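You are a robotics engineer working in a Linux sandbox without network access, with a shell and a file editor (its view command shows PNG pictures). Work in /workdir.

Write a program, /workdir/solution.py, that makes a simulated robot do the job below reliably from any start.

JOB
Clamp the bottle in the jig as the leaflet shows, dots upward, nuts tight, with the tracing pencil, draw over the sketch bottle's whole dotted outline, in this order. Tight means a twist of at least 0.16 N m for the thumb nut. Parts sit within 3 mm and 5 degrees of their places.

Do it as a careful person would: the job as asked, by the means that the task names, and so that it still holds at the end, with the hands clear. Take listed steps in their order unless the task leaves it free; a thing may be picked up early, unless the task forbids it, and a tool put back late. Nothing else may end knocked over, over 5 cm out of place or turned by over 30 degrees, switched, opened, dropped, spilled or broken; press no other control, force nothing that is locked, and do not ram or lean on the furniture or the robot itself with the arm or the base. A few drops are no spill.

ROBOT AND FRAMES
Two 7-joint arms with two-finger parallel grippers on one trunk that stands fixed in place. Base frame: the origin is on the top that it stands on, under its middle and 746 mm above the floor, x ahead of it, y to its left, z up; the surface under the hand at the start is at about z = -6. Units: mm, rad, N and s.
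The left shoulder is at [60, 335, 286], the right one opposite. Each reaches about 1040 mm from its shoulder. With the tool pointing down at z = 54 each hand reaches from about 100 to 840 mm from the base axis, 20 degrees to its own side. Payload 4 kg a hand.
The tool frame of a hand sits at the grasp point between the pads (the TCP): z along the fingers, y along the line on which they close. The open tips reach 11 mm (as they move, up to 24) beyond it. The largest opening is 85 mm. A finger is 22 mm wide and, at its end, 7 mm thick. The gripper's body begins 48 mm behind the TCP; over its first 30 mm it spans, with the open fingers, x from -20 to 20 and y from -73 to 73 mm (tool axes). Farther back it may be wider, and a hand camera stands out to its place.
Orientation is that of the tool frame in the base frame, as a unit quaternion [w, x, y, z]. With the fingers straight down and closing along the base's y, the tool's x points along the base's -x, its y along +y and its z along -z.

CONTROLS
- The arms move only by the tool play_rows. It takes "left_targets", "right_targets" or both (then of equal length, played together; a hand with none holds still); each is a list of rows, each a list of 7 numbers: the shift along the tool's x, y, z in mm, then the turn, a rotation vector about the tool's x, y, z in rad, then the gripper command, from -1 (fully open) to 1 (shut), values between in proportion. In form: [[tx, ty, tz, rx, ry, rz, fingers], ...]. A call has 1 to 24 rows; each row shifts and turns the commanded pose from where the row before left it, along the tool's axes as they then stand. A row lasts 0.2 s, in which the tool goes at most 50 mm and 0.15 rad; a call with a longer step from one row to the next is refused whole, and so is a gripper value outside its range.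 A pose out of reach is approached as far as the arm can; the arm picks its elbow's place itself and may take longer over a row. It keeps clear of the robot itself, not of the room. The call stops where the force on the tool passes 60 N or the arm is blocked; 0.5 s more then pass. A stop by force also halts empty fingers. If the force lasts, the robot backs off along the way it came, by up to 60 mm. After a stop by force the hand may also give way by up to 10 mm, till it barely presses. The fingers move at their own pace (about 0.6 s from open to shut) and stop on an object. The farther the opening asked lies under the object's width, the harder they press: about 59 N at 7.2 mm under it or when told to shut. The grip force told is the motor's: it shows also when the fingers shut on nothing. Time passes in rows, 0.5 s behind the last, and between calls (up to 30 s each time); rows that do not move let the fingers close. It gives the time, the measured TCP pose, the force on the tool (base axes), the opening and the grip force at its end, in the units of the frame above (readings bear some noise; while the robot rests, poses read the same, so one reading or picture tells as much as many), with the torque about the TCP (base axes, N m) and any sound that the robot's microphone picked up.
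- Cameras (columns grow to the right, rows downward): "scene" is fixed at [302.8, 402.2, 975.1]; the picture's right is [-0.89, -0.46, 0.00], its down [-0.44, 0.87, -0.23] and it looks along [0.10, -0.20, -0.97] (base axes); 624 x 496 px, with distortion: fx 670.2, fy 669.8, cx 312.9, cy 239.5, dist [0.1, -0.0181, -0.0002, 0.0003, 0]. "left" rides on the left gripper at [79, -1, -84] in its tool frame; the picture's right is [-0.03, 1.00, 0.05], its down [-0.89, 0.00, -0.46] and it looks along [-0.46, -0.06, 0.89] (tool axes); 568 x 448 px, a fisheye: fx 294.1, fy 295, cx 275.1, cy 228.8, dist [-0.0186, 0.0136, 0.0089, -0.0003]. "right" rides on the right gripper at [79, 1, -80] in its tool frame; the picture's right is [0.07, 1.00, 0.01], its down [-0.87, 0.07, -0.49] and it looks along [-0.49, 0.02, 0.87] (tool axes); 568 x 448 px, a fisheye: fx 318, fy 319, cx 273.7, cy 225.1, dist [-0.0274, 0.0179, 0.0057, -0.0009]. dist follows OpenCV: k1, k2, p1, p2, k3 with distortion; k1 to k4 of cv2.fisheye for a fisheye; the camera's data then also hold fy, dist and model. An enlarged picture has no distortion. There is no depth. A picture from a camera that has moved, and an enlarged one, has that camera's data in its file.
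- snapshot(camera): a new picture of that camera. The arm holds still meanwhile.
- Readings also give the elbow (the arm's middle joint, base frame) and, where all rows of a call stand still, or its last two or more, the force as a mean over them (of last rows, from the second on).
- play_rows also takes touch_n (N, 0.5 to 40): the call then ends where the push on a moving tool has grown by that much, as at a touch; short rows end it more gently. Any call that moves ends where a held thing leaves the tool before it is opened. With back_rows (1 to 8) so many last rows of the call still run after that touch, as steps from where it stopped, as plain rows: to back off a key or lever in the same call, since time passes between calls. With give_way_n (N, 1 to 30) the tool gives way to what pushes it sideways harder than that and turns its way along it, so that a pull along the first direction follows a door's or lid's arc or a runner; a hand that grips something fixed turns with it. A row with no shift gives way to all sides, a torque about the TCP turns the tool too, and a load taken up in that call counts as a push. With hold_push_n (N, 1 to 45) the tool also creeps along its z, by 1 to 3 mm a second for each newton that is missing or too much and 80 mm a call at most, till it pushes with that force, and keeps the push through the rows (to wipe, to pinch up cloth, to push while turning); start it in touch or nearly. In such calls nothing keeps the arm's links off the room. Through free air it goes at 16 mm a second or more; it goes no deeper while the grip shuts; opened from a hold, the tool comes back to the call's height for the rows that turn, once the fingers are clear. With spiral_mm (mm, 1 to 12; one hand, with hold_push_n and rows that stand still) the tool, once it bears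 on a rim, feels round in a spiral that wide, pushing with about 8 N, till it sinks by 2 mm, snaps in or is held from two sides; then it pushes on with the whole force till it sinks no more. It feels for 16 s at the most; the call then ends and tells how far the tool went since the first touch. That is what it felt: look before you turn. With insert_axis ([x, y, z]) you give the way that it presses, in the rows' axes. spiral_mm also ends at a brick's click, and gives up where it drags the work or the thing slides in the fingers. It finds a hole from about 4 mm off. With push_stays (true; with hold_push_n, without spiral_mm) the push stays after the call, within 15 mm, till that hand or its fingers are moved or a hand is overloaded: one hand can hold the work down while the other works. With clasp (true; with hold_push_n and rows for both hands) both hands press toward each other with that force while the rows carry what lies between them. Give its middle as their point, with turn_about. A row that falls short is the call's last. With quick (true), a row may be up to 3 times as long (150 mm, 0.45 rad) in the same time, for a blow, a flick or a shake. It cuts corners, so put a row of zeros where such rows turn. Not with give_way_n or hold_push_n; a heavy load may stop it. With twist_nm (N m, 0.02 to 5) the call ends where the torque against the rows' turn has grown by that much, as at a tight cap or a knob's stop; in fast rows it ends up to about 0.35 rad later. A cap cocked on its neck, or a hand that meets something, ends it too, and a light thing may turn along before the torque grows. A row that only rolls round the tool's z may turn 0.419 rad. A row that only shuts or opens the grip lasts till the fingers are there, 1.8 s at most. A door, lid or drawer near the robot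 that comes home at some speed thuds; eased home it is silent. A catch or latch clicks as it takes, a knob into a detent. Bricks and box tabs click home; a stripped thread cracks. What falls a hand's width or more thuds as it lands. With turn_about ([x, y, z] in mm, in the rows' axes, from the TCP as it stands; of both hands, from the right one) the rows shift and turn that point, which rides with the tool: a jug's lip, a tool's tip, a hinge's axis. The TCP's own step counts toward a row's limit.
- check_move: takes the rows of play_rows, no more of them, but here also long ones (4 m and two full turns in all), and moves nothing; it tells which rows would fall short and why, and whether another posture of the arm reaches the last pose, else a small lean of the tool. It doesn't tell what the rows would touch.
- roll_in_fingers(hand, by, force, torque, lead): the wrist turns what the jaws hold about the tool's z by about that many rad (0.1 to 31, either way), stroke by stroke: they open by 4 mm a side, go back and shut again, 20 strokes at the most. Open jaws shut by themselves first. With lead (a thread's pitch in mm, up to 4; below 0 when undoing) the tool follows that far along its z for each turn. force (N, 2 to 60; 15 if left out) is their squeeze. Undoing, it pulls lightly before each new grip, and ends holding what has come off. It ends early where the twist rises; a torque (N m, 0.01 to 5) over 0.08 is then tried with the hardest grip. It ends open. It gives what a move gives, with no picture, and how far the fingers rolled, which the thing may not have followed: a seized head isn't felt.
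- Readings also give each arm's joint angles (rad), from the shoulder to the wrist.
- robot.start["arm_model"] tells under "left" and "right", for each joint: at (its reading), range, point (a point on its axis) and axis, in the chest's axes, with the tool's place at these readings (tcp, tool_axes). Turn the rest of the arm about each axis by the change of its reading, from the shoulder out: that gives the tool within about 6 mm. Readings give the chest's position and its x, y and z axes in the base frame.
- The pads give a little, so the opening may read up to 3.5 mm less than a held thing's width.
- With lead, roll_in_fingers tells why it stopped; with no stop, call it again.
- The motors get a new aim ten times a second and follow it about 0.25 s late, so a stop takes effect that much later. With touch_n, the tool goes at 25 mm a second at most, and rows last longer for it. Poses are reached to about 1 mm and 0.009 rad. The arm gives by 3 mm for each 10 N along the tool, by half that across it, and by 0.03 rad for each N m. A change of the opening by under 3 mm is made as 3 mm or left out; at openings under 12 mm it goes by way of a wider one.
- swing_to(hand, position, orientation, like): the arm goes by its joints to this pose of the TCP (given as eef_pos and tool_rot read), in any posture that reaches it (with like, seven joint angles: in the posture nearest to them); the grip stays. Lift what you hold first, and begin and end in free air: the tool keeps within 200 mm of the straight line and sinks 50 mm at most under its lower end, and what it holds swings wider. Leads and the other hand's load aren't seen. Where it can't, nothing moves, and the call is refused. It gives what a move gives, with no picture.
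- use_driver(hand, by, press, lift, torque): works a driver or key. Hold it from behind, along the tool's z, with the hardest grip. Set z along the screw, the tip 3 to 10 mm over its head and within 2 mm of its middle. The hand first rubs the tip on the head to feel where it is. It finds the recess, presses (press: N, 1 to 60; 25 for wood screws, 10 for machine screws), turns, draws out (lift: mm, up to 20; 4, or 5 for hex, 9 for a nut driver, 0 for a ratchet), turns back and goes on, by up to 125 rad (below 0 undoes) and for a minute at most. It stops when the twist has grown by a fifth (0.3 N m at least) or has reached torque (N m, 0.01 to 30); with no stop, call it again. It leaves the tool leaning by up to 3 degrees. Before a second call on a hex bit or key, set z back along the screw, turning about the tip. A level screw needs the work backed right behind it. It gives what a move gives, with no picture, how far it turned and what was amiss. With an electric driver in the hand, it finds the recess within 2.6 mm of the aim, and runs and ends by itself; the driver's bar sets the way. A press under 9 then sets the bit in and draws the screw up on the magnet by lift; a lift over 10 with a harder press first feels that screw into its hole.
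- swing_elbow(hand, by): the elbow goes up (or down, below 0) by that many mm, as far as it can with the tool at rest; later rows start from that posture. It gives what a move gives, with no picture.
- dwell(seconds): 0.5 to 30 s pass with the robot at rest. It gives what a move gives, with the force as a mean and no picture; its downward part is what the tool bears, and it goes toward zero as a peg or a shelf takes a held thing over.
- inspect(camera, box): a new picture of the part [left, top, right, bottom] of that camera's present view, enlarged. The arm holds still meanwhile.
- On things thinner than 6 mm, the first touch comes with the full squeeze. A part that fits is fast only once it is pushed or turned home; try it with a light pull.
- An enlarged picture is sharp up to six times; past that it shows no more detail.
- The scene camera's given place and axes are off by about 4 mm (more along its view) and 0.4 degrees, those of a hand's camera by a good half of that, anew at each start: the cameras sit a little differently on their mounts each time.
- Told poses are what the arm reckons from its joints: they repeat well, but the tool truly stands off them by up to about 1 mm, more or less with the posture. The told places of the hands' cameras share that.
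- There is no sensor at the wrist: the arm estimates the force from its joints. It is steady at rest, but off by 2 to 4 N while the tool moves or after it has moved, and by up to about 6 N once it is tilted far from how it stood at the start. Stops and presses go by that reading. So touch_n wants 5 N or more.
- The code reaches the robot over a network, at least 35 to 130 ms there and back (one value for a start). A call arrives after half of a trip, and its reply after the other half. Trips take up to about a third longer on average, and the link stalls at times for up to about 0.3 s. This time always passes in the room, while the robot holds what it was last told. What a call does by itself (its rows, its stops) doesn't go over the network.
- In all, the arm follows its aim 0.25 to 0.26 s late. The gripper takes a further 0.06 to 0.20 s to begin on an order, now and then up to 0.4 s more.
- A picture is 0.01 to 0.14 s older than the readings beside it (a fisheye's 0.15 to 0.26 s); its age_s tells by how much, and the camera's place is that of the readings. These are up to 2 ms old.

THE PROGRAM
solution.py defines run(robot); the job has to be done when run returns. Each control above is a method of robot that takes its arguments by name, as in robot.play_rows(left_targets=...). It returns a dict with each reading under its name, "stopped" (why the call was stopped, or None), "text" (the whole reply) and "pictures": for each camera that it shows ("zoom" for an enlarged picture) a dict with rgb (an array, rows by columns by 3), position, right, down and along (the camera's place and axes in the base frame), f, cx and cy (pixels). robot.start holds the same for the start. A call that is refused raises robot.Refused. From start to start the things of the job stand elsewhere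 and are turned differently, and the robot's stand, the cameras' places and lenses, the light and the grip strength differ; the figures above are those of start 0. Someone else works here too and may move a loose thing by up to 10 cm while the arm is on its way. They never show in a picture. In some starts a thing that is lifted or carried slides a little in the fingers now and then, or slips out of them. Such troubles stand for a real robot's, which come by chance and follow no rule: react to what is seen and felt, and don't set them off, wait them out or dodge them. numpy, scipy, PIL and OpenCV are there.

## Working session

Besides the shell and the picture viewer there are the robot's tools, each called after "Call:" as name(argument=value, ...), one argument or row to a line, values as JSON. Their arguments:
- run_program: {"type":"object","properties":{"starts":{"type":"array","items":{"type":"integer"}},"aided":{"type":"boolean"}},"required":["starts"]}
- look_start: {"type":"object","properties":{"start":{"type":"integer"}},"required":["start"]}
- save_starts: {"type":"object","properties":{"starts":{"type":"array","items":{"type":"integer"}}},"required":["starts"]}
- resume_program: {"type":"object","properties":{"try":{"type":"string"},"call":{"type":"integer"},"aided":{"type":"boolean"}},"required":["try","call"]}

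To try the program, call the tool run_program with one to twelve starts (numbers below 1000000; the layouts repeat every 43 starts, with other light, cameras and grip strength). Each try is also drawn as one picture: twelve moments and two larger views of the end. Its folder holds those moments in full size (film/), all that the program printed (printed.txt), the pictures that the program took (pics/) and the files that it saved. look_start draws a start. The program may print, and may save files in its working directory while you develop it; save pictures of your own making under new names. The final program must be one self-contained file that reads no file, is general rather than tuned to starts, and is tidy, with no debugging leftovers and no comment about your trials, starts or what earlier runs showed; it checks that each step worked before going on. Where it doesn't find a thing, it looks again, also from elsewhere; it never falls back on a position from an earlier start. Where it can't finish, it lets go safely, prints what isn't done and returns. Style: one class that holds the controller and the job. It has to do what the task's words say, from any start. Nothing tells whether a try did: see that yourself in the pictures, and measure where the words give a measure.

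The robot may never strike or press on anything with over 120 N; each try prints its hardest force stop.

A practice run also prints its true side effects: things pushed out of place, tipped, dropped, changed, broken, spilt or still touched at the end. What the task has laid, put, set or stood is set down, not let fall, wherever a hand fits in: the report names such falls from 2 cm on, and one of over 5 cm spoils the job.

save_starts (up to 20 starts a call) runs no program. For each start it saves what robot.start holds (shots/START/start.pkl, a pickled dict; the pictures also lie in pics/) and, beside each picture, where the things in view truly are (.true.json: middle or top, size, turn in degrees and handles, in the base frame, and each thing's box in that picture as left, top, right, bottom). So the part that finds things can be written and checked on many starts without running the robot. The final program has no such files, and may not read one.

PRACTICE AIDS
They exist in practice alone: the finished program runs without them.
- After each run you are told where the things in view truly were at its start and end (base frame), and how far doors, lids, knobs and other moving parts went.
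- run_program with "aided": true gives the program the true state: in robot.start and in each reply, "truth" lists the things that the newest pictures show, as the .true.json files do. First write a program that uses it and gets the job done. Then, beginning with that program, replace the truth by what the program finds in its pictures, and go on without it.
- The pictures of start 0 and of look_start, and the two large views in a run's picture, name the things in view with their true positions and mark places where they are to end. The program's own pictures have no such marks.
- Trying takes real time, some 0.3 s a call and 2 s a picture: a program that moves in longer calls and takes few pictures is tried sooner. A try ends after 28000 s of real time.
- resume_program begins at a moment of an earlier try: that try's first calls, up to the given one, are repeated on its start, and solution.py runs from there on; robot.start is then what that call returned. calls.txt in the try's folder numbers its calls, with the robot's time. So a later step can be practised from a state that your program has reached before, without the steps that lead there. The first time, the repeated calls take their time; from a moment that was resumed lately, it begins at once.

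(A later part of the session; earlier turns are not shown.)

```bash
cd /workdir; cat src/f_robot.py src/g_plan.py
```

```text
class Trouble(Exception):
    """A step didn't work."""


class SketchingJob:
    """The controller of both arms, and the job that it does with them."""

    def __init__(self, robot):
        self.robot = robot
        self.reading = robot.start
        self.arms = {hand: arm_description(robot.start, hand) for hand in HANDS}
        self.mounts = {hand: self.arms[hand]["mount"] for hand in HANDS}
        self.grips = dict.fromkeys(HANDS, -1.0)
        self.aims = {hand: self.tool(hand) for hand in HANDS}
        self.trunk = trunk_spheres(self.arms.values())
        self.table = -6.0
        self.poses = {}
        self.held = {}
        self.fitted = []
        self.lost = {}
        self.calibration = dict.fromkeys(HANDS, 0.0)
        self.busy = self.last_goal = None
        self.spoilt = []

    # ------------------------------------------------------------ readings and moves

    def tool(self, hand):
        pose = shift(*self.reading[hand + "_eef_pos"])
        pose[:3, :3] = Rotation.from_quat(np.roll(self.reading[hand + "_tool_rot"], -1)).as_matrix()
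        return pose

    def opening(self, hand):
        return self.reading[hand + "_opening"]

    def force(self, hand):
        return np.array(self.reading[hand + "_wrist_force"])

    def rest(self, seconds=0.5):
        self.reading = self.robot.dwell(seconds=seconds)

    def rows(self, hand, poses):
        """Rows that lead from the hand's aim through the poses, in the tenths of a mm that the robot takes, and their end."""
        rows, end = [], self.aims[hand]
        for pose in poses:
            step = inverse(end) @ pose
            rows.append([*step[:3, 3].round(1).tolist(), *rotation_vector(step).round(4).tolist(), self.grips[hand]])
            end = end @ shift(*rows[-1][:3]) @ turn(rows[-1][3:6])
        return rows, end

    def play(self, hand, rows, **options):
        self.reading = self.robot.play_rows(**{hand + "_targets": rows}, **options)
        return self.reading["stopped"]

    def follow(self, hand, poses, pressing=False, **options):
        """Plays poses that lie one row apart; gives the reason for a stop, or None.

        Rows count from the arm's last aim, which isn't told. It is reckoned here, and drawn toward the measured
        pose unless the tool is pressing on something.
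        """
        for first in range(0, len(poses), 24):
            rows, end = self.rows(hand, poses[first:first + 24])
            stopped = self.play(hand, rows, **options)
            distance, angle = gap(self.tool(hand), end)
            if stopped or distance > 12 or angle > 0.08:
                self.aims[hand] = self.tool(hand)
                return stopped or "the arm fell short"
            self.aims[hand] = shift(*(0 if pressing else 0.35) * (self.tool(hand) - end)[:3, 3]) @ end
        return None

    def move(self, hand, goal, step=30.0, turn_step=0.14, **options):
        return self.follow(hand, straight(self.aims[hand], goal, step, turn_step), **options)

    def holder(self, name):
        return next((hand for hand in self.held if self.held[hand][0] == name), None)

    def joints(self, hand):
        return self.reading[hand + "_joint angles"]

    def set_fingers(self, hand, opening):
        self.grips[hand] = float(np.clip(1 - 2 * opening / 85, -1, 1))
        self.play(hand, [[0.0] * 6 + [self.grips[hand]]])

    # ------------------------------------------------------------ pictures

    def view(self, camera, picture):
        """A picture with its camera's pose and the parts of the hand that screen it."""
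        view = dict(picture, camera=camera, pose=told_camera_pose(picture), screens=[])
        if camera in HANDS:
            view["tool"] = view["pose"] @ inverse(self.arms[camera]["mount"])
            view["pose"] = view["tool"] @ self.mounts[camera]
            view["screens"] = [(hand_solids(round(self.opening(camera)))[:7], view["tool"])]
        return view

    def lens(self, camera):
        """The camera's whole field as it stands now, without a new picture."""
        view = self.view(camera, self.robot.start["pictures"][camera])
        if camera in HANDS:
            view["pose"] = self.tool(camera) @ self.mounts[camera]
        return view

    def snapshot(self, camera):
        """A new view of the camera's whole field, with the part of it that the robot leaves clear."""
        view = self.view(camera, self.robot.snapshot(camera=camera)["pictures"][camera])
        arms = [finger_spheres(self.tool(hand), self.opening(hand)) if hand == camera else self.other_arm(other(hand))
                for hand in HANDS]
        return dict(view, clear=clear_pixels(view, np.vstack([self.trunk, *arms])), tones={})

    def enlarge(self, camera, points, margin=8.0):
        """An enlarged view of the points with margin mm around them, or None if they are out of sight."""
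        lens, points = self.lens(camera), np.atleast_2d(points)
        pixels = project(lens, points)
        pad = max(margin * lens["f"] / norm(points - lens["pose"][:3, 3]).mean(), 10)
        low = np.maximum(pixels.min(0) - pad, 0)
        high = np.minimum(pixels.max(0) + pad, lens["rgb"].shape[1::-1])
        if (high - low).min() < 16:
            return None
        return self.view(camera, self.robot.inspect(camera=camera, box=[int(b) for b in (*low, *high)])["pictures"]["zoom"])

    def calibrate(self, hand):
        """Finds how the hand's camera really sits, from where it sees the open pads, unless that is well known."""
        if self.calibration[hand] > 0.85 or self.opening(hand) < 84:
            return
        pads = pads_shape()
        halves = [pads["skin"][side * pads["skin"][:, 1] > 0] for side in (-1, 1)]
        views = [dict(self.enlarge(hand, carried(self.tool(hand), half), 11), screens=[]) for half in halves]
        tool = views[0]["tool"]
        frame = tool @ shift(10, 0, -8) @ turn(np.pi / 2 * Y)
        fits = []
        for along in (-12, -6, 0, 6, 12):
            seen = search_pose(pads, tool @ shift(z=along), views, frame, [4, 8, 9, 0, 0, 0])
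            seen = search_pose(pads, seen, views, frame, [2, 2, 2, 0, 0, 0])
            fits.append(refine_pose(pads, seen, views, frame, [5, 5, 5, 0.005, 0.001, 0.005], reaches=(1.2, 0.8, 0.6)))
        seen, support = max(fits, key=lambda fit: fit[1])
        self.note("calibrate", hand, support)
        if support > self.calibration[hand]:
            self.calibration[hand], self.mounts[hand] = support, inverse(seen) @ tool @ self.mounts[hand]

    # ------------------------------------------------------------ planning and travel

    def kit_spheres(self, without=()):
        """Points on all things that stand on the table, as spheres."""
        points = [carried(pose, SHAPES[name]["skin"]) for name, pose in self.poses.items() if name not in without]
        radii = [8.0 if name == LEAFLET else 0.5 for name in self.poses if name not in without]
        return np.vstack([self.trunk, *[np.column_stack([p, np.full(len(p), r)]) for p, r in zip(points, radii)]])

    def other_arm(self, hand):
        return arm_spheres(self.arms[other(hand)], self.tool(other(hand)), self.reading[other(hand) + "_elbow"])

    def wall_room(self, stand):
        """How far, in mm, wrist and elbow keep from the walls behind and beside the leaflet, and from the shelf."""
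        if LEAFLET not in self.poses:
            return np.inf
        wrist, elbow, shoulder = carried(inverse(self.poses[LEAFLET]), [stand[key] for key in ("wrist", "elbow", "shoulder")])
        side = max(620, shoulder[0] + 40)
        return min(80 - wrist[1], max(170, shoulder[1]) - elbow[1], side - wrist[0], side + 40 - elbow[0],
                   *[max(90 - y, 570 - z, x) for x, y, z in (wrist, elbow)])

    def margin(self, hand, tool, opening, spheres):
        """How comfortable a tool pose is: below 0 it can't be taken, and 30 is as good as any."""
        arm = self.arms[hand]
        stand = posture(arm, tool)
        margin = min(30, stand["spare"] - 4, 80 * (arm["limits"][6] - 0.08 - abs(stand["roll"])), self.wall_room(stand),
                     2 * (carried(tool, HAND_CORNERS)[:, 2].min() - self.table - 8))
        return margin if margin < 0 else min(margin, 4 * clearance(arm, tool, opening, spheres) - 2)

    def approach_margin(self, hand, tool, opening, spheres, rise):
        """The least margin on the way to a tool pose from rise mm above it or behind it."""
        tips = carried(inverse(self.poses[JIG]) @ tool, tip_corners(opening))
        margin = 30 if (tips[:, 2] > PLATE_TOP * (np.abs(tips[:, :2]) < [PLATE_END, PLATE_SIDE]).all(1)).all() else -1
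        poses = [shift(z=height) @ tool for height in (0, rise / 3, rise)] + [tool @ shift(z=-45)] * int(tool[2, 2] > -0.97)
        for pose in poses + [within_reach(self.arms[hand], drawn_back(tool))]:
            if margin >= 0:
                margin = min(margin, self.margin(hand, pose, opening, spheres))
        return margin

    def doubt(self, hand, tool, within=70.0):
        """A cost for tool poses like those that have led nowhere in the present step."""
        gaps = [gap(at_height(tool, 0), at_height(pose, 0)) for tried, pose in self.spoilt if tried == hand]
        return sum(30 * max(0.15, 1 - angle) for distance, angle in gaps if distance < within)

    def rooms(self, hand, tool, kit, neighbour):
        """The room, in mm, that a hand and its load have at a pose: from things, table, walls, other arm and joint limits."""
        arm, stand = self.arms[hand], posture(self.arms[hand], tool)
        things, corners = clearance(arm, tool, self.opening(hand), kit), [*HAND_CORNERS, *tip_corners(self.opening(hand))]
        if hand in self.held:
            name, in_hand = self.held[hand]
            things = min(things, solid_clearance(SHAPES[name]["solids"], tool @ in_hand, np.vstack([kit, neighbour])))
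            corners = np.vstack([corners, carried(in_hand, SHAPES[name]["skin"])])
        return np.array([things, carried(tool, corners)[:, 2].min() - self.table, 25 + self.wall_room(stand),
                         spheres_gap(arm_spheres(arm, tool, stand["elbow"]), neighbour) - 8,
                         10 * stand["spare"], 200 * (arm["limits"][6] - abs(stand["roll"]))])

    def route(self, hand, goal, alone=False, effort=300):
        """Poses, one row apart, on a roomy way to a goal, or None; alone leaves the other arm out of account."""
        arm, start, low = self.arms[hand], self.aims[hand], self.table + 180 + 40 * (hand in self.held)
        rooms = partial(self.rooms, hand, kit=self.kit_spheres(), neighbour=self.other_arm(hand)[:1 if alone else None])
        ends = [(start, rooms(start) - 2), (goal, rooms(goal) - 2)]
        least = np.minimum(ends[0][1], 0.4)

        def is_free(lack, tool):
            wanted = np.minimum(*[room + 0.15 * gap(end, tool)[0] for end, room in ends]).clip(None, 22)
            return (rooms(tool) >= (wanted - lack).clip(least)).all()

        def lowest(tool):
            """A load is carried low, so that it can't fall far."""
            wanted, z = rooms(tool).clip(None, 22) - 2, tool[2, 3]
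            while (rooms(at_height(tool, z - 10)) >= wanted.clip(least)).all():
                z -= 10
            return z

        for lack in (1, 8, 15, 22) if is_free(22, goal) else ():
            free = partial(is_free, lack)
            way = next((way for way in plain_ways(arm, start, goal, low) if all(map(free, way[::-4] + way))), None)
            way = way or winding_way(arm, start, goal, low, free, effort * (lack > 1))
            if way:
                return sunk([start, *way], lowest) if hand in self.held else way
        return None

    def travel(self, hand, goal):
        """Takes the hand through free air to a goal above the table; the other arm makes way."""
        self.busy, self.last_goal = hand, goal
        distance, angle = gap(self.aims[hand], goal)
        if distance < 15 and angle < 0.15:
            way = straight(self.aims[hand], goal, 30)
        else:
            way = self.route(hand, goal, alone=True)
            if way:
                self.make_way(other(hand), swept(self.arms[hand], [self.aims[hand], *way[::2], goal, shift(z=-90) @ goal]))
            way = way and self.route(hand, goal)
        if not way:
            raise Trouble(f"there is no clear way for the {hand} hand")
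        self.drive(hand, way)

    def drive(self, hand, way):
        for first in range(0, len(way), 7):
            stopped = self.follow(hand, way[first:first + 7])
            self.straighten(hand, 60 * (abs(self.joints(hand)[2]) < 0.5))
            self.check_hold(hand)
            if stopped:
                raise Trouble(f"the {hand} hand was stopped on its way")

    def straighten(self, hand, beyond):
        """Brings an elbow that has swung aside back up, as the plans expect it."""
        drop = posture(self.arms[hand], self.tool(hand))["elbow"] - self.reading[hand + "_elbow"]
        if norm(drop) > beyond:
            self.reading = self.robot.swing_elbow(hand=hand, by=float(max(drop[2], 0) + 40))

    def waiting_places(self, hand):
        """Poses in which the hand can wait, each with a cost for how much of the work it crowds or hides."""
        arm, leaflet, kit = self.arms[hand], self.poses[LEAFLET], self.kit_spheres()
        area = carried(leaflet, [(x, y, 20) for x in np.linspace(-420, 440, 16) for y in np.linspace(-420, -10, 8)])
        eye = self.lens("scene")["pose"][:3, 3]
        rays = unit(area - eye)
        rings = [(*ring, 0) for ring in (TUCKED, (320, 250), (450, 250), (600, 380))] + [(240, 380, spin) for spin in (0, -1.3, 1.3)]
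        for azimuth, (radius, height, spin) in itertools.product(np.linspace(-2.6, 2.6, 27), rings):
            x, y = arm["shoulder"][:2] + radius * np.array([np.cos(azimuth), np.sin(azimuth)])
            place = pointing_down(x, y, self.table + height, azimuth + spin)
            if self.margin(hand, place, 85, kit) > 0 and clearance(arm, place, 85, kit) > 30:
                spheres = swept(arm, [place])
                hides = (norm(np.cross(rays[:, None], spheres[:, :3] - eye)) < spheres[:, 3]).any(1).mean()
                yield hides + 2 * np.mean(norm(area[:, :2] - [x, y]) < 240) - min(abs(y), 550) / 1500 + (height + radius) / 2000, place

    def make_way(self, hand, needed, room=55.0):
        """Takes the hand to a waiting place, unless it is well clear of the spheres that the other arm needs."""
        arm, now = self.arms[hand], self.tool(hand)
        if spheres_gap(arm_spheres(arm, now, self.reading[hand + "_elbow"]), needed) >= room:
            return
        options = [(cost + 0.1 * max(0, room + 15 - spheres_gap(swept(arm, [place]), needed)) + gap(now, place)[0] / 8000, place)
                   for cost, place in self.waiting_places(hand)]
        for _, place in sorted(options, key=lambda option: option[0]):
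            if gap(now, place)[0] < 20:
                return
            way = self.route(hand, place, effort=20)
            if way:
                self.drive(hand, way)
                return

    def seats(self, name):
        """The poses that a part may take in the jig, and how far above them its way in begins."""
        crosswise = (np.pi / 2, -np.pi / 2)
        if name in NUTS:
            side = HOLE_OFFSET * NUT_SIDES[name]
            poses, rise = [flat_pose(STUD_X, side, THREAD_TOP, a) for a in np.arange(12) * np.pi / 6], 30
        else:
            poses, rise = {
                BELLY_CHOCK: ([flat_pose(PEG_X, 0, PLATE_TOP, a) for a in crosswise], 45),
                NECK_CHOCK: ([flat_pose(STUD_X, 0, PLATE_TOP, a) for a in crosswise], 95),
                BAR: ([flat_pose(STUD_X, 0, BAR_IN_JIG, a) for a in crosswise], 55),
                BOTTLE: ([shift(-1, 0, BOTTLE_IN_JIG)], 75),
                PENCIL: ([flat_pose(33, 0, BOTTLE_IN_JIG + 20, a) for a in np.arange(12) * np.pi / 6], 50),
            }[name]
        return [self.poses[JIG] @ pose for pose in poses], rise

    def plan(self, name, pose, grips, places, rise=45, touched=(), hands=HANDS):
        """The best way to bring a thing from a pose, or in the hand that has it, to one of the places.

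        Touched are the things that it meets there. A plan has a merit, and if there is a way, all else about it.
        """
        holder = self.holder(name) if pose is None else None
        if holder:
            grips, hands = [(0, inverse(self.held[holder][1]), self.opening(holder))], [holder]
        around, beside = self.kit_spheres(without=[name, HOLDERS.get(name)]), self.kit_spheres(without=[name, *touched])
        best = dict(merit=-np.inf)
        for (cost, grip, width), hand in itertools.product(grips, hands):
            cost += 0 if holder else 3 * (hand != self.busy) + self.doubt(hand, pose @ grip)
            if 30 - cost <= best["merit"]:
                continue
            taking, gape = (30, 0) if holder else max(
                (self.approach_margin(hand, pose @ grip, width + gape, around, 45) * share, gape) for gape, share in ((20, 1), (9, 0.6)))
            for place in places:
                if taking < 0 or taking - cost <= best["merit"]:
                    break
                margin = min(taking, self.approach_margin(hand, place @ grip, width + 10, beside, rise))
                merit = margin - cost - self.doubt(hand, place @ grip)
                if margin >= 0 and merit > best["merit"]:
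                    best = dict(merit=merit, hand=hand, grip=grip, width=width, gape=gape, place=place)
        return best

    def plan_seat(self, name, pose=None, hands=HANDS):
        """The best way to bring a thing to its seat in the jig, which takes one of its usual grips."""
        pose, grips = self.poses.get(name) if pose is None else pose, SHAPES[name]["grips"]
        if pose is None:
            grip = inverse(self.held[self.holder(name)][1])
            if not any(np.less(gap(grip, usual), (12, 0.25)).all() for _, usual, _ in grips):
                return dict(merit=-np.inf)
        return self.plan(name, pose, grips, *self.seats(name), [JIG, *self.fitted], hands)

    def free_spots(self, name):
        """Spots among the things, where the table is sure to be, with room for one of them; the handiest first."""
        around = self.kit_spheres(without=[name])
        around = around[around[:, 2] < 200]
        spread = hull([point[:2] for point in [pose[:3, 3] for pose in self.poses.values()] + list(self.trunk[self.trunk[:, 2] < 1])
                       + list(carried(self.poses[LEAFLET], grid((-300, 300), (-250, 0), [0])))])
        spots = grid(np.arange(-300, 800, 20), np.arange(-600, 600, 20))
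        spots = spots[(spots @ spread[:, :2].T + spread[:, 2]).max(1) < 0]
        room = (cdist(spots, around[:, :2]) - around[:, 3]).min(1) - SHAPES[name]["radius"]
        order, chosen = np.argsort(norm(spots - HANDY) - 4 * room.clip(None, 80)), []
        for spot in spots[order][room[order] > 20]:
            if all(norm(spot - earlier) > 90 for earlier in chosen):
                chosen.append(spot)
        return chosen[:10]

    def plan_relay(self, name):
        """A way to a spot from which a thing can go on to the jig, or else onto its end, from which it can be righted."""
        pose, shape = self.poses.get(name), SHAPES[name]
        upright = pose is not None and pose[2, 2] > 0.95
        grips = shape["grips"] + ([] if pose is None or name == PENCIL and upright else turning_grips(name, pose))
        if name == PENCIL:
            places = [self.poses[PENCIL_BLOCK] @ flat_pose(0, 0, PENCIL_IN_BLOCK, yaw) for yaw in np.arange(32) * np.pi / 16]
            return self.plan(name, pose, grips, [] if upright else places, touched=[PENCIL_BLOCK])
        ends = np.unique([side * np.pi / 2 * axis for axis, _, _ in shape.get("pinches", []) if not axis[2] for side in (1, -1)], axis=0)
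        for rotations, spot in itertools.product(([0 * X], [] if upright else ends), self.free_spots(name)):
            places = [flat_pose(*spot, self.table + 7, yaw) @ resting(name, rotation)
                      for yaw in np.arange(8) * np.pi / 4 for rotation in rotations]
            while places:
                plan = self.plan(name, pose, grips, places)
                if "hand" in plan and (rotations is ends or "hand" in self.plan_seat(name, plan["place"])):
                    return plan
                places = [place for place in places if place is not plan.get("place", place)]
        return dict(merit=-np.inf)

    def holds(self, hand, spots):
        """Poses in which a hand can press on one of the spots, each with its merit and the spheres that the arm needs."""
        arm, kit = self.arms[hand], self.kit_spheres()
        for spot in spots:
            frame = self.poses[JIG] @ shift(*spot)
            around = kit[(kit[:, 2] + kit[:, 3] > frame[2, 3] + 2) & (norm(kit[:, :3] - frame[:3, 3]) > 10)]
            for cost, pose in pressing_poses():
                tool, margin = frame @ pose, 30 if spot[1] * pose[1, 2] < 14 else -1
                for stop in (tool, shift(z=12) @ tool, drawn_back(tool)):
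                    margin = margin if margin < 0 else min(margin, self.margin(hand, stop, 0, around))
                if margin >= 0:
                    merit = min(margin, clearance(arm, tool, 0, self.trunk)) - cost - 30
                    yield merit, tool, swept(arm, [tool, drawn_back(tool)])

    def plan_with_hold(self, hand, ways_to_work, spots):
        """The best way for a hand to work while the other one presses on one of the spots, and that hand's poses for it.

        The ways come best first, each as a merit, poses in the jig's frame, and spheres for the arm and for what it holds.
        """
        best, holds = dict(merit=-np.inf), None
        for working, poses, needed, load in ways_to_work:
            if working <= best["merit"] + 2:
                break
            holds = list(self.holds(other(hand), spots)) if holds is None else holds
            padded = needed + np.outer((needed[:, 2] - self.table - 150).clip(0, 300) / 20, [0, 0, 0, 1])
            rooms = [(merit, spheres_gap(spheres, padded), tool) for merit, tool, spheres in holds if working + merit > best["merit"] - 10]
            merits = sorted(((min(merit, 2 * room - 30), tool) for merit, room, tool in rooms
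                             if room > 0 and solid_clearance(hand_solids(0), tool, load) > 4), key=lambda option: -option[0])
            if merits and working + merits[0][0] > best["merit"]:
                best = dict(merit=working + merits[0][0], hand=hand, poses=poses,
                            holds=[inverse(self.poses[JIG]) @ tool for _, tool in merits[:40]])
        return best

    def strokes(self, hand, name):
        """Ways for a hand to turn a nut; the poses lie along one stroke."""
        arm, jig, around = self.arms[hand], self.poses[JIG], self.kit_spheres(without=[JIG, *self.fitted])
        on_nut = shift(STUD_X, HOLE_OFFSET * NUT_SIDES[name], NUT_IN_JIG) @ SHAPES[name]["grips"][0][1]
        middle = -arm["roll_sense"] * posture(arm, jig @ on_nut)["roll"]
        poses = [on_nut @ turn((middle + 0.3 * step) * Z) for step in range(-8, 9)]
        margins = [self.approach_margin(hand, jig @ pose, 36, around, 22) for pose in poses]
        options = [(min(margins[first:first + steps + 1]) - cost - 1.2 * abs(first + steps / 2 - 8)
                    - self.doubt(hand, jig @ poses[first]), poses[first:first + steps + 1])
                   for steps, cost in ((8, 0), (4, 9), (2, 22)) for first in range(17 - steps)
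                   if min(margins[first:first + steps + 1]) >= 0]
        elbow, aside = posture(arm, jig @ on_nut)["elbow"], unit(np.cross(Z, (jig @ on_nut)[:3, 3] - arm["shoulder"]))
        for merit, stroke in sorted(options, key=lambda option: -option[0]):
            swings = (20 + 6 * len(stroke)) * np.linspace(-1, 1, len(stroke))
            needed = [arm_spheres(arm, jig @ pose, elbow + swing * aside) for pose, swing in zip(stroke, swings)]
            yield merit, stroke, np.vstack(needed[::2]), []

    def slants(self, hand, grip):
        """Ways for a hand to draw with the pencil in a grip; the poses bound the drawing, and the last lies above it."""
        arm, jig, around = self.arms[hand], self.poses[JIG], self.kit_spheres(without=[JIG, PENCIL, *self.fitted])
        options = []
        for along, across, spin in itertools.product((0, -0.25, 0.25, -0.5, 0.5), (0, -0.2, 0.2), np.arange(12) * np.pi / 6):
            pencil = turn(np.array([across, along, 0])) @ turn(spin * Z)
            poses = [shift(*point) @ pencil @ grip for point in DRAWING_BOUNDS]
            margin = min(self.margin(hand, jig @ pose, SHAPES[PENCIL]["width"], around) for pose in poses)
            if margin >= 0:
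                glance = np.arccos(unit((pencil @ grip @ self.mounts[hand])[:3, 3])[2])
                cost = 30 * along ** 2 + 25 * abs(across) + 40 * max(0, glance - 0.55) + self.doubt(hand, jig @ poses[-1])
                options.append((margin - cost, poses, pencil[:3, 2]))
        for merit, poses, axis in sorted(options, key=lambda option: -option[0]):
            load = [(*carried(jig, point + height * axis), radius) for point in DRAWING_BOUNDS
                    for height, radius in ((0, 1), (8, 2), (16, 4), (26, 4), (38, 9), (50, 9))]
            yield merit, poses, swept(arm, [jig @ pose for pose in poses]), np.array(load)

    def plan_screwing(self, name):
        """The best way to tighten a nut. A hold on the bottle comes first, as it also keeps that from creeping round."""
        best = dict(merit=-np.inf)
        for spots, hand in itertools.product((BOTTLE_SPOTS[:1], PLATE_SPOTS), sorted(HANDS, key=lambda hand: hand != self.busy)):
            if best["merit"] < (-15 if spots is PLATE_SPOTS else 15):
                best = max(best, self.plan_with_hold(hand, self.strokes(hand, name), spots), key=lambda plan: plan["merit"])
        return best

    def plan_drawing(self, hand, grip):
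        return self.plan_with_hold(hand, self.slants(hand, grip), BOTTLE_SPOTS)
```

```bash
cd /workdir/dev; cat x_job.py; cat build.sh notes.sh s.sh; for s in 291 275; do ./notes.sh 039_start$s | awk '/ draw /{f=1} f' | cut -c1-220; done
```

```text
class Late(Exception):pass
class Job(Noted):
    def attempt(s,step,tries=4):return super().attempt(step,tries)
    def rest(s,*a):
        if s.reading['time']>1750 and not getattr(s,'late',0):s.late=1;raise Late()
        super().rest(*a)
    def steps(s):
        for title,step in super().steps():
            def go(title=title,step=step):
                s.note('STEP',title,round(s.reading['time']))
                if not s.spoilt and title in('fitting the belly chock','tightening the first thumb nut','tracing the outline'):save_state(s,title[:3]+'.pkl')
                step()
            yield title,go
    def recover(s):
        s.ntr=getattr(s,'ntr',0)+1
        if s.ntr<5:save_state(s,f'trouble{s.ntr}.pkl')
        super().recover()
def run(robot):
    import traceback
    robot=Spy(robot);j=Job(robot)
    try:j.run()
    except Exception:r=traceback.format_exc();robot.note('CRASH',r);print('CRASH',r[-100:])
    j.late=1;save_state(j,'end.pkl')
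#!/bin/sh
# build.sh [experiment.py]: library + experiment, or the plain program
cd /workdir
if [ -n "$1" ]; then cat $(ls src/*.py | grep -v z_run) dev/exp_head.py "$1" > solution.py; else cat src/*.py > solution.py; fi
python3 -m py_compile solution.py && rm -rf __pycache__
#!/bin/sh
# notes.sh RUN [exclude-regex] [width]
python3 /workdir/dev/show.py $1 -n | sed 's/  */ /g; s/ # / /; s/\[ /[/g' | grep -v "${2:-zzzz}" | cut -c1-${3:-200}
#!/bin/sh
python3 /workdir/dev/show.py "$@" | sed 's/  */ /g; s/ # / /; s/\[ /[/g; s/play_r //; s/seconds=//; s/stopped in row//'
804 draw right 18.009537910202724 [-0.24 -0. -0.97] [0.34 -0.59 -0.73] [-32.23 7.32 106.71]
808 sight jig base 0.91 [0.14 0.25 -0.7 ] [0. 0. -0.03]
810 sight jig base 0.88 [-0.06 -0.45 1.18] [-0. 0. 0.16]
812 sight jig base 0.94 [0.06 0.37 -1.08] [0. 0. -0.11]
814 sight jig base 0.87 [-0.07 -0.41 1.09] [-0. 0. 0.13]
816 sight jig base 0.93 [0.07 0.43 -1.14] [0. 0. -0.13]
818 sight jig base 0.89 [-0.06 -0.41 1.14] [-0. 0. 0.12]
824 hold [-2.9 2.2 12.6] [-0.98 0.69 -1.8 ]
827 tip pics/888_zoom.png [293. 280.]
828 skin pics/889_zoom.png
828 register [0.52 0.05 -0.77 0.36 -0.14 -0.99] [-0.11 0.15 68.49] [-0.61 -0.27]
849 touch [-1.8 -1.7 -0.6 -0.7 0.1 0.1 0.1 -1. -1. -1.4 -1.4 -0.7 -0.7 -1.8 -1.8 -1.7 -1.1 -1.1 1.8 1.9] -1.1
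861 touch [-1. -0.4 -0.4 -0.5 -1. -0.9 0.7 0.7 1.9 4.3] -0.2
887 trace [2.6 2.2 -0.3 1.6 4.3 4.4 0.6 1.6 5. 5.3 2.5 4.3 0.5 1.9 2.5 4.1 1. 3.9 3.5 1.4 -0.5 2.3 3.9 4. 2.8 2.5 1.4]
887 miss [0.38 0.78 1.32]
891 tip pics/953_zoom.png [287. 287.]
892 skin pics/954_zoom.png
892 register [-1.97 -3.32 -0.81 -1.86 -3.2 -0.8 ] [0.64 0.23 67.1 ] [-1.34 9.69]
892 blank 605
901 touch [-1.8 -0.4 -0.5 -2.5 -2.5 -2.4 -0.4 0. ] 0.3
926 trace [2.6 1.8 6.1 3.3 3.1 1.1 3.6 2.2 3. 2.9 0.1 2.2 1.7 1.8 1.4 4.1 4.4 5.1 3. 0.4 3.2 2.1 2. 1.1 2.8 2.8]
926 miss [0.22 0.41 0.67]
930 tip pics/992_zoom.png [287. 288.]
931 skin pics/993_zoom.png
931 register [0.12 -0.01 0.33 0.08 -0.06 0.22] [0.39 0.24 67.38] [-1.33 9.5 ]
931 blank 393
942 touch [-2.1 -0.9 -1.1 -1.1 -1.2 -1.2 0.1 0.1 1.9 2. ] -0.3
960 trace [2.6 3.3 3.9 1.8 0.2 3.1 1.3 3.2 1.6 3.1 3.1 0.4 4.8 4.2 2.2 3.1 2.1 4.5 5.2]
960 miss [0.22 0.53 0.79]
964 tip pics/1027_zoom.png [286. 288.]
965 skin pics/1028_zoom.png
965 register [-0.3 0.24 0.12 -0.21 0.34 0.16] [0.52 0.16 67.11] [-1.01 10.33]
965 blank 240
978 touch [1.4 -0.5 -0.4 -0.4 -2.5 -2.7 -1. -1. -0.9 0.4 2.4 2.4] -0.4
996 trace [2.6 1.8 3.3 3.7 0.4 1.9 0.8 3.2 2. 1.7 2.8 2.1 1.1 0.6 3.8 3.7 3.2 4.2 2.9]
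996 miss [0.23 0.51 0.62]
1000 tip pics/1063_zoom.png [285. 287.]
1001 skin pics/1064_zoom.png
1001 register [0.61 0.97 0.09 0.82 1.2 0.18] [0.81 0.07 66.75] [-0.95 9.81]
1001 blank 152
1006 touch [-2. -1.9 0.1 0.2] 1.2
1030 trace [2.6 1.4 0.7 5.5 2.3 3.8 2.2 3.2 4.6 3.7 1. 3.5 4.1 3.1 2.9 2.1 4.4 3.5 3.5 2.6 2.5 1.5 4.6 2.3 2.4]
1030 miss [0.3 0.56 0.76]
1034 tip pics/1098_zoom.png [287. 288.]
1035 skin pics/1099_zoom.png
1035 register [0.78 -0.75 0.06 0.84 -0.68 0.1 ] [0.11 0.24 67.98] [-1.87 10.2 ]
1035 blank 0
1040 touch [-2.7 -2.7 -1.1 -1.1] 0.9
1064 trace [2.6 0.2 2.3 4.1 3.7 4. 4.4 4.8 0.8 1.2 5. 1.5 2.8 1.8 2.5 5.3 0.3 1.5 3.3 3.7 3.3 5.2 0. 1.4 1.1]
1064 miss [0.24 0.46 1.06]
1068 tip pics/1132_zoom.png [286. 288.]
1069 skin pics/1133_zoom.png
1069 register [-0.29 -0.13 -0.11 -0.34 -0.2 0. ] [-0.35 0.17 68.86] [-1.88 9.71]
1069 blank 0
1085 touch [-2.5 -1.1 -1.1 -0.6 0.5 0.5 -0.8 -0.8 -1.2 -1.1 -1.1 -0.5 -0.7 1.9 1.8] -2.3
1105 trace [2.6 2.4 0.7 2.6 2.8 2.2 1.2 2.1 3.5 3.7 2.8 0.2 1.1 3.2 4.7 3. 2.7 3.4 2.9 3.6 4.2]
1105 miss [0.21 0.78 0.83]
1109 tip pics/1174_zoom.png [285. 287.]
1110 skin pics/1175_zoom.png
1110 register [-1.26 0.06 -0.14 -1.16 0.18 -0.15] [0.99 0.07 66.4 ] [-0.97 13.03]
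1110 blank 0
1119 touch [-1.1 -1.1 -0.5 -0.5 0.8 -0.7 1.4 1.4] -0.0
1139 trace [2.6 5.5 4.2 0.5 1.5 2.5 -0.9 -0.9 0.5 1.6 2. 3. 2.6 1.8 1.2 2.6 3.6 1.2 0.8 3.1 3.4]
1139 miss [0.26 0.58 0.9 ]
1143 tip pics/1208_zoom.png [288. 286.]
1144 skin pics/1209_zoom.png
1144 register [0.68 0.93 0.55 0.49 0.72 0.56] [1.06 0.04 66.39] [-0.95 9.61]
1144 blank 0
1149 STEP putting the pencil back 1542
1153 sight pencil block 1.0 [-0.14 -0.18 -0. ] [-0. 0. 0.]
1155 sight pencil block 1.0 [0.01 -0.05 0. ] [-0. 0. 0.]
1169 sight tracing pencil 0.68 [2.29 -0.38 -0. ] [0. 0. -0.]
1171 sight tracing pencil 0.71 [0.11 0. 0. ] [0. 0. 0.]
1171 STEP checking the bottle 1568
1175 sight jig base 0.86 [0.8 2.43 -0.34] [0. 0. 0.61]
1177 sight jig base 0.91 [-0.02 0.05 -0.25] [0. 0. -0.03]
1178 sight sketch bottle 0.98 [1.32 -0.2 0.78] [-0. 0. 0.04]
1179 skin pics/1245_zoom.png
1179 bottle 44 0.2 9.6
1201 sight jig base 0.87 [0.15 -0.38 0.15] [0. 0. 0.]
1203 sight jig base 0.87 [0.04 0.02 -0.07] [0. 0. -0.02]
1204 sight sketch bottle 0.98 [1.71 0.03 0.96] [-0. 0. 0.13]
1205 skin pics/1271_zoom.png
1205 bottle 44 -0.2 0.8
1206 saved end.pkl
818 draw right 3.1994330832386737 [0.38 0.1 -0.92] [-0.75 0.43 -0.5 ] [90.17 -8.76 104.42]
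823 sight jig base 0.96 [0.39 0.09 0.68] [0. -0. 0.18]
825 sight jig base 0.96 [0.04 -0.02 -0.04] [0. -0. 0.]
832 hold [0.7 1.4 21.2] [-0.32 -0.19 -4.63]
835 tip pics/894_zoom.png [294. 280.]
836 skin pics/895_zoom.png
836 register [-0.85 -0.81 -0.74 -0.99 -0.8 -1.16] [7.93 -0.02 69.03] [0.59 0.17]
860 touch [1.1 1. 1.2 1.2 0.7 0.8 0.7 1. 1. 0.3 0.5 0.5 0.7 0.7 0.9 0.8 0.9 -0.3 -0.3 -0.4 0.8 24.2 3.7] -2.2
870 touch [0.6 0.6 -0.2 -0.2 0.1 0.5 2.5 3.3] 0.2
895 trace [2.6 4.8 1. 2.5 3.6 4. 3.9 0.1 3.5 0.4 -0.1 2.6 2.9 5.4 3. 3.4 3.3 -0.2 1. 3.3 2.9 1.2 3.5 3. 3.4 3.2]
895 miss [0.26 0.72 1.03]
899 tip pics/959_zoom.png [287. 282.]
900 skin pics/960_zoom.png
900 register [-2.01 -1.23 -0.08 -1.76 -1.25 -0.32] [8.96 -0.05 67.08] [1.95 -4.3 ]
900 blank 604
910 touch [1.1 1.1 0.6 0.6 0.6 0.3 0.3 2.4 2.9] -0.1
937 trace [2.6 1.9 2.8 2.2 3.6 2.8 1.8 2.1 0.4 5.1 4.1 6.6 -0.6 1.8 1.9 2. 6.1 2.9 1.3 0.5 -0.5 2.8 4.5 2.8 3.4 0.7 4.2 3.9]
937 miss [0.32 0.84 1.39]
941 tip pics/1001_zoom.png [286. 289.]
942 skin pics/1002_zoom.png
942 register [0.4 0.33 0.03 0.46 0.33 -0.02] [8.97 -0.13 66.97] [1.6 -4.35]
942 blank 390
953 touch [1.4 1.3 1.7 1.7 1.9 2. 2.2 2.4 4.1 4.6] -0.4
972 trace [2.6 2.4 2.3 2.4 2.8 2.6 2.1 2.5 1.9 2. 1.8 2.3 2.1 1.8 2.6 2.2 1.8 1.3 2.1 2.2]
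972 miss [0.19 0.52 0.69]
976 tip pics/1037_zoom.png [285. 285.]
977 skin pics/1038_zoom.png
977 register [-0.05 -0.26 -0.1 -0.09 -0.26 0.05] [9.27 -0.22 66.5 ] [1.67 -4.47]
977 blank 237
987 touch [1.2 1.3 1.5 1.4 2.2 2.1 2.1 3.9 5.2] -0.2
1006 trace [2.6 3.8 3.1 1.6 1.6 3. 1.6 2.1 2.5 2.2 1.8 2.2 1.9 3.2 2.7 3.3 3.3 3. 2.5 2.1]
1006 miss [0.3 0.59 0.71]
1010 tip pics/1071_zoom.png [285. 288.]
1011 skin pics/1072_zoom.png
1011 register [-0.16 -0.46 0.21 -0.2 -0.46 -0.01] [9.36 -0.22 66.27] [2.26 -4.68]
1011 blank 149
1022 touch [1. 0.8 1.7 1.7 1.5 1.4 1.4 2.8 3.3 6.9] -0.5
1091 trace [2.6 2.5 2.7 3.9 1.9 0.6 1.8 4.9 3.2 3.2 4.2 4.6 4.4 4.5 4.2 4.1 3.5 3.3 3.1 3.1 3.5 3.3 3.2 2.6 3.2 2.4 1.8 1.9 1.6 1.6 4. 4.1 3.7 2.1 1.9 2. 1.9 1.8 3.2 3.4 3.1 3.4 3.3 1.3 1. 4. 3.1 3.3 
 3.4 3.4 3.1 3.1 3.2 3.3 3.3 3.2 3.4 3.2 2.9 3.3 2.9 1.8 2.7 2.6 2.7 2.4 2.6 2.5 2.5]
1095 tip pics/1157_zoom.png [283. 291.]
1096 skin pics/1158_zoom.png
1096 register [0.91 0.86 0.26 1.04 0.86 0.17] [8.99 -0.39 65.87] [1.66 -4.55]
1103 TROUBLE the pencil doesn't follow the outline
1104 saved trouble2.pkl
1105 STEP tracing the outline 1525
1111 sight pencil block 1.0 [-0.55 -0.5 0. ] [0. -0. -0.]
1113 sight pencil block 1.0 [0.01 0.1 -0. ] [0. -0. -0.]
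1121 sight tracing pencil 0.96 [-0.05 0.09 -0. ] [-0. -0. 0.]
1123 sight tracing pencil 0.97 [-0.22 -0.22 -0. ] [-0. -0. 0.]
1128 sight jig base 0.9 [-0.44 -1.7 -0.85] [0. -0. -0.11]
1130 sight jig base 0.88 [0.03 -0.02 0.03] [0. -0. 0.]
1131 sight sketch bottle 0.99 [0.36 -0.16 1.01] [-0. -0. -0.32]
1132 skin pics/1195_zoom.png
1132 bottle 44 1.1 -4.9
1147 sight jig base 0.93 [-0.45 0.23 0.32] [0. -0. -0.01]
1149 sight jig base 0.94 [0.01 -0.01 -0.08] [0. 0. 0.01]
1150 sight sketch bottle 0.99 [1.89 -0.33 1.27] [-0. 0. -0.26]
1151 skin pics/1214_zoom.png
1151 bottle 44 -0.4 -0.5
1151 plan tracing pencil -10.934502128182128 right 20
1156 sight tracing pencil 0.96 [0.24 0.12 0. ] [-0. -0. -0.]
1158 sight tracing pencil 0.96 [-0.13 -0.17 -0. ] [-0. -0. 0.]
1165 draw right -4.934502128182128 [0.34 -0.04 -0.94] [-0.75 0.43 -0.5 ] [90.17 -8.76 104.42]
1171 sight jig base 0.97 [0.02 1.23 -0.01] [0. 0. 0.17]
1173 sight jig base 0.97 [-0.03 0.07 -0.04] [0. 0. -0.]
1181 hold [0.4 0.5 16.7] [-0.67 0.07 -3.91]
1184 tip pics/1248_zoom.png [285. 287.]
1185 skin pics/1249_zoom.png
1185 register [-0.04 -0.67 -0.64 -0.25 -0.66 -0.98] [7.26 -0.18 69.17] [0.45 -0.96]
1202 touch [0.5 0.5 -0. -0. -0. 0.7 0.7 1.3 1.2 1.4 1.4 1.2 1.1 1.1 3.1 3.2] 1.3
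1213 touch [0.4 0.3 -0. -0. 0.8 0.9 0.8 3. 3. ] 0.1
1239 trace [2.6 3.1 3.2 3.3 3.7 0.7 1.1 1.7 4.1 2.3 1.9 2.5 1.8 3.4 2.4 3.6 3.6 1.9 -0.5 0.9 3.5 3.8 3.5 0.5 3. 4. 2. ]
1239 miss [0.16 0.45 1.63]
1243 tip pics/1308_zoom.png [288. 287.]
1244 skin pics/1309_zoom.png
1244 register [-1.23 -1.37 -0.08 -1.32 -1.36 -0.21] [6.69 -0.17 70.47] [1.94 -2.76]
1244 blank 605
1253 touch [1.3 1.3 1.9 1.9 1.4 1.4 3.3 3.9] -0.1
1279 trace [2.6 1.4 2.8 1.6 1.4 2.5 3.9 3.4 3.3 2. 2.9 3.8 2.6 2.1 1.5 2.7 2.1 3.8 1.7 5.6 -1.9 0.3 1.2 4.2 4.5 1.6 1.1]
1279 miss [0.34 0.92 1.79]
1288 CRASH Traceback (most recent call last):
 File "solution.py", line 2389, in run
 try:j.run()
 ~~~~~^^
 File "solution.py", line 2317, in run
 reason = self.attempt(step)
 File "solution.py", line 2371, in attempt
 def attempt(s,step,tries=4):return super().attempt(step,tries)
 ~~~~~~~~~~~~~~~^^^^^^^^^^^^
 File "solution.py", line 2275, in attempt
 step()
 ~~~~^^
 File "solution.py", line 2380, in go
 step()
 ~~~~^^
 File "solution.py", line 2214, in draw
 self.trace_outline(hand, dots)
 ~~~~~~~~~~~~~~~~~~^^^^^^^^^^^^
 File "solution.py", line 2185, in trace_outline
 if self.register(hand, dots) < 1.6:
 ~~~~~~~~~~~~~^^^^^^^^^^^^
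 File "solution.py", line 2108, in register
 self.find_tip(hand, ends[(carried(bottle, ends) @ self.aims[hand][:3, 0]).argmin()])
 ~~~~~~~~~~~~~^^^^^^^^^^^^^^^^^^^^^^^^^^^^^^^^^^^^^^^^^^^^^^^^^^^^^^^^^^^^^^^^^^^^^^^
 File "solution.py", line 2092, in find_tip
 self.rest()
 ~~~~~~~~~^^
 File "solution.py", line 2373, in rest
 if s.reading['time']>1750 and not getattr(s,'late',0):s.late=1;raise Late()
 ^^^^^^^^^^^^
<run_path>.Late

1289 saved end.pkl
```

```bash
cd /workdir/dev; for s in 259 262 265 270 273 275 280 283 287 291; do echo == $s; ./notes.sh 039_start$s | awk '/ draw /{f=1} f' | grep -E " draw | hold |register|TROUBLE" | sed -E 's/register \[([^]]*)\] \[[^]]*\] /R /' | cut -c1-120 | tr '\n' ';' | cut -c1-900; echo; done; ./s.sh 039_start262 | grep -n "hold" | tail -2
```

```text
== 259
877 draw left 10.344468948658474 [-0.25 0. -0.97] [0.34 0.59 -0.73] [-32.23 -7.32 106.71];894 hold [0.6 -0.9 22.1] [1.35 0.51 -0.9 ];898 R [-0.68 -1.71];960 R [-1.01 -4.39];1002 R [-0.57 -5.22];1032 R [-0.31 -4.48];1062 R [-0.47 -5.15];1101 R [-0.55 -4.4 ];1144 R [-0.32 -4.99];1177 R [-0.63 -4.48];1208 R [-0.41 -5.02];1216 TROUBLE the right hand was stopped on its way;

== 262
713 draw right 17.374411970094116 [0. -0. -1.] [0.59 0.34 -0.73] [-35.32 -4.23 106.71];732 hold [3.4 0.8 8.6] [0.85 -0.06 -1.01];736 R [-0.96 -0.13];804 R [-1.87 -4.67];845 R [-2.63 -5.44];879 R [-0.87 -5.11];912 R [-1.46 -5.48];954 R [-3.41 -5.02];992 R [-3.29 -5.66];1026 R [-1.81 -5.21];1059 R [-2.07 -5.61];1102 R [-3.62 -5.06];1145 R [-5.4 -3.85];1186 R [-6.34 -4.78];

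== 265
850 draw left 10.026992602350866 [-0.03 0.39 -0.92] [0.34 -0.59 -0.73] [-32.23 7.32 106.71];871 hold [0.6 -3.3 18.4] [0.62 -1. -1.61];875 R [0. -0.11];941 R [-0.08 -4.26];982 R [0.1 -4.69];1021 R [0.76 -4.7 ];1058 R [0.9 -4.79];1103 R [-0.11 -4.53];1143 R [-0.05 -4.81];1181 R [0.95 -4.93];1219 R [1.12 -5.14];1293 R [-0.16 -4.85]; if self.register(hand, dots) < 1.6:; File "solution.py", line 2108, in register;

== 270
1031 draw left 3.204889708832752 [-0.48 -0.19 -0.86] [0.34 0.19 -0.92] [-27.39 0.35 108.09];1047 hold [-2.2 -4.6 10.6] [-0.07 0.27 0.47];1051 R [-0.77 -1.08];1116 R [-0.98 -4.97];1155 R [-1.1 -5.03];1193 R [-0.29 -4.77];1223 R [-0.94 -5.36];1262 R [-1.3 -4.66];1301 R [-1.35 -4.9 ];1335 R [-0.65 -4.57];1371 R [-0.44 -5.32]; if self.register(hand, dots) < 1.6:; File "solution.py", line 2108, in register;

== 273
862 draw right 11.558175083157238 [-0.48 -0. -0.88] [0.39 0. -0.92] [-27.3 -0. 108.09];876 hold [0.2 -1.1 22.6] [-0.03 0.22 -2. ];880 R [-0.56 -0.75];945 R [-0.2 -4.66];990 R [-0.15 -4.88];1025 R [0.7 -4.86];1058 R [0.93 -5.49];1098 R [-0.03 -4.7 ];1141 R [-0.16 -5.11];1176 R [1.13 -4.9 ];1208 R [0.82 -5.55];

== 275
818 draw right 3.1994330832386737 [0.38 0.1 -0.92] [-0.75 0.43 -0.5 ] [90.17 -8.76 104.42];832 hold [0.7 1.4 21.2] [-0.32 -0.19 -4.63];836 R [0.59 0.17];900 R [1.95 -4.3 ];942 R [1.6 -4.35];977 R [1.67 -4.47];1011 R [2.26 -4.68];1096 R [1.66 -4.55];1103 TROUBLE the pencil doesn't follow the outline;1165 draw right -4.934502128182128 [0.34 -0.04 -0.94] [-0.75 0.43 -0.5 ] [90.17 -8.76 104.42];1181 hold [0.4 0.5 16.7] [-0.67 0.07 -3.91];1185 R [0.45 -0.96];1244 R [1.94 -2.76]; if self.register(hand, dots) < 1.6:; File "solution.py", line 2108, in register;

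== 280
716 draw right 15.75 [0.48 -0. -0.88] [-0.68 0. -0.73] [86.38 0. 108.79];729 hold [0.9 4. 9.5] [0.2 -0.68 -4.33];733 R [0.91 1.05];797 R [1.72 3.58];838 R [2.18 0.41];868 R [2.93 -2.48];901 R [3.2 -4.6];945 R [2.33 -3.62];989 R [2.45 -4.44];1021 R [3.17 -4.36];1054 R [3.44 -4.73];

== 283
691 draw right 14.049958603796256 [-0.25 0.01 -0.97] [0.34 -0.59 -0.73] [-32.23 7.32 106.71];711 hold [0.4 5.6 10.7] [-0.41 -0.48 1.03];715 R [-0.15 -1.11];778 R [-0.54 3.71];822 R [-0.34 0.47];854 R [0.52 4. ];889 R [1.32 0.12];927 R [-0.31 6.16];966 R [-0.3 3.4];1000 R [0.79 8.96];1033 R [0.82 6.26];1073 R [-0.38 9. ];1112 R [-0.27 9.12];

== 287
795 draw right -9.292381898728774 [-0.25 0.2 -0.95] [-0. -0.68 -0.73] [-28. 11.38 103.99];803 TROUBLE the jig can't be held down;855 draw left -1.4598496425339 [0.11 0.04 -0.99] [0.68 0. -0.73] [-36.46 -0. 106.71];869 hold [-1.4 -1.7 18.7] [-0.05 0.04 -1.35];873 R [-0.35 -2.56];934 R [-0.59 -4.45];978 R [-0.51 -5.18];1008 R [-0.59 -4.56];1041 R [-0.64 -4.97];1082 R [-0.69 -4.43];1124 R [-0.64 -5.08];1153 R [-0.73 -4.64];1182 R [-0.72 -5.19];

== 291
804 draw right 18.009537910202724 [-0.24 -0. -0.97] [0.34 -0.59 -0.73] [-32.23 7.32 106.71];824 hold [-2.9 2.2 12.6] [-0.98 0.69 -1.8 ];828 R [-0.61 -0.27];892 R [-1.34 9.69];931 R [-1.33 9.5 ];965 R [-1.01 10.33];1001 R [-0.95 9.81];1035 R [-1.87 10.2 ];1069 R [-1.88 9.71];1110 R [-0.97 13.03];1144 R [-0.95 9.61];

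573:523 hold [-2.6 1.9 18.3] [0.35 -0.46 -5.55]
795:732 hold [3.4 0.8 8.6] [0.85 -0.06 -1.01]
```

```bash
cd /workdir/dev; ./s.sh 039_start291 819 825 | cut -c1-260; ./s.sh 039_start275 1022 1092 | cut -c1-200 | awk 'NR%3==1'; grep -n "BOTTLE_SPOTS\|PLATE_SPOTS\|PENCIL_PUSH\|DRAWING_BOUNDS" ../src/[abe]*.py; grep -n -A14 "def pressing_poses" ../src/*.py
```

```text
819 l t1215.5 [219.5,263.5,445.9] F[-0.4,-2.3,1.0] o0.0/52
820 l t1218.8 [332.4,-60.1,230.8] F[-0.6,-1.5,0.4] o0.0/51
821 l t1220.4 [356.9,-187.8,173.3] F[-1.9,-0.2,0.6] o0.0/51
822 l touch_n=10 t1224.0 [346.0,-234.3,113.2] F[-2.3,-2.2,-0.3] o0.0/51
823 l touch_n=8 t1225.9 [346.9,-233.0,100.4] F[-2.0,-1.7,2.5] o0.0/51 STOP: 5 (left hand): the force on the tool changed by as much as was asked; the commanded pose now lies on the row's line, as far along as the tool got {'stopped in row 5 (left hand)': "the 
824 l t1227.2 [346.7,-233.1,100.0] F[-2.9,2.2,12.6] o0.0/51
824 hold [-2.9 2.2 12.6] [-0.98 0.69 -1.8 ]
825 r t1228.2 [385.2,-288.4,162.4] F[0.5,0.5,-0.6] o16.7/68
1022 r t1448.0 [156.3,58.4,138.0] F[-0.3,-0.4,7.0] o16.8/85
1024 r t1450.2 [159.1,57.2,138.8] F[-2.8,0.0,4.2] o16.8/85
1027 r t1452.7 [159.8,57.1,138.7] F[-6.1,1.2,2.3] o16.8/85
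1030 r t1455.9 [165.9,58.1,139.2] F[-4.1,-4.9,6.1] o16.8/85
1033 r t1458.2 [166.3,58.5,139.1] F[-5.0,-7.9,7.7] o16.8/84
1036 r t1460.6 [166.4,58.7,139.1] F[-5.0,-7.3,7.4] o16.8/84
1039 r t1462.9 [166.5,58.8,139.2] F[-5.8,-6.6,6.7] o16.8/85
1042 r t1465.3 [166.6,59.0,139.2] F[-5.8,-6.6,6.9] o16.8/85
1045 r t1467.6 [166.6,59.1,139.2] F[-5.8,-5.9,6.0] o16.8/85
1048 r t1470.0 [166.8,59.2,139.2] F[-6.3,-4.6,5.3] o16.8/85
1051 r t1472.5 [166.8,59.3,139.2] F[-6.3,-4.4,5.1] o16.8/85
1054 r t1474.8 [166.9,59.2,139.1] F[-6.7,-5.1,7.4] o16.8/85
1057 r t1477.2 [167.2,59.4,139.2] F[-6.5,-4.4,5.7] o16.8/85
1060 r t1479.6 [167.3,59.3,139.1] F[-6.5,-3.8,6.9] o16.8/85
1063 r t1482.0 [167.3,59.3,139.1] F[-6.4,-3.9,7.1] o16.8/85
1066 r t1484.3 [167.4,59.4,139.1] F[-6.4,-2.8,4.7] o16.8/84
1069 r t1486.7 [167.4,59.4,139.1] F[-6.5,-4.0,7.1] o16.8/85
1072 r t1489.1 [167.4,59.4,139.1] F[-6.4,-3.9,7.1] o16.8/85
1075 r t1491.4 [167.5,59.4,139.1] F[-6.2,-3.8,6.9] o16.8/85
1078 r t1493.8 [167.5,59.4,139.1] F[-6.3,-3.8,6.9] o16.8/84
1081 r t1496.2 [167.5,59.4,139.1] F[-6.2,-3.7,6.6] o16.8/85
1084 r t1498.5 [167.6,59.7,139.2] F[-7.0,-4.4,5.7] o16.8/85
1087 r t1500.9 [167.6,59.6,139.1] F[-7.0,-3.7,6.6] o16.8/85
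1090 r t1503.2 [167.7,59.6,139.1] F[-7.0,-3.7,6.5] o16.8/85
 3.4 3.4 3.1 3.1 3.2 3.3 3.3 3.2 3.4 3.2 2.9 3.3 2.9 1.8 2.7 2.6 2.7 2.4 2.6 2.5 2.5]
../src/b_shapes.py:38:BOTTLE_SPOTS = [(75, 0, 86.3), (-28, 0, 81.5)]
../src/b_shapes.py:39:PLATE_SPOTS = [(x, y, PLATE_TOP) for x in (92, -18, -96) for y in (-45, 45)]
../src/b_shapes.py:40:DRAWING_BOUNDS = [(0, 0, 85), (63, 0, 85), (42, -22, 76), (42, 22, 76), (20, 0, 115)]
../src/b_shapes.py:169:def pressing_poses():
../src/b_shapes.py-170-    """Tool poses, with costs, in which the lowest part of the shut fingers' tips lies at the origin."""
../src/b_shapes.py-171-    poses = []
../src/b_shapes.py-172-    for lean, toward, spin in itertools.product((0, 0.4, 0.75, 1.05), np.arange(12) * np.pi / 6, np.arange(4) * np.pi / 2):
../src/b_shapes.py-173-        tool = turn(toward * Z) @ turn(lean * Y) @ pointing_down(0, 0, 0, spin)
../src/b_shapes.py-174-        corners = carried(tool, tip_corners(0))
../src/b_shapes.py-175-        if lean or not spin:
../src/b_shapes.py-176-            poses.append((12 * lean ** 2, shift(*-corners[corners[:, 2] < corners[:, 2].min() + 1].mean(0)) @ tool))
../src/b_shapes.py-177-    return poses
../src/b_shapes.py-178-
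../src/b_shapes.py-179-
../src/b_shapes.py-180-def pads_shape(front=10.0, tip=9.0, length=35.0, inner=44.8, outer=49.95):
../src/b_shapes.py-181-    """The light strips on the open pads that the hand's camera looks at."""
../src/b_shapes.py-182-    edges = []
../src/b_shapes.py-183-    for y0, y1 in ((inner, outer), (-inner, -outer)):
```

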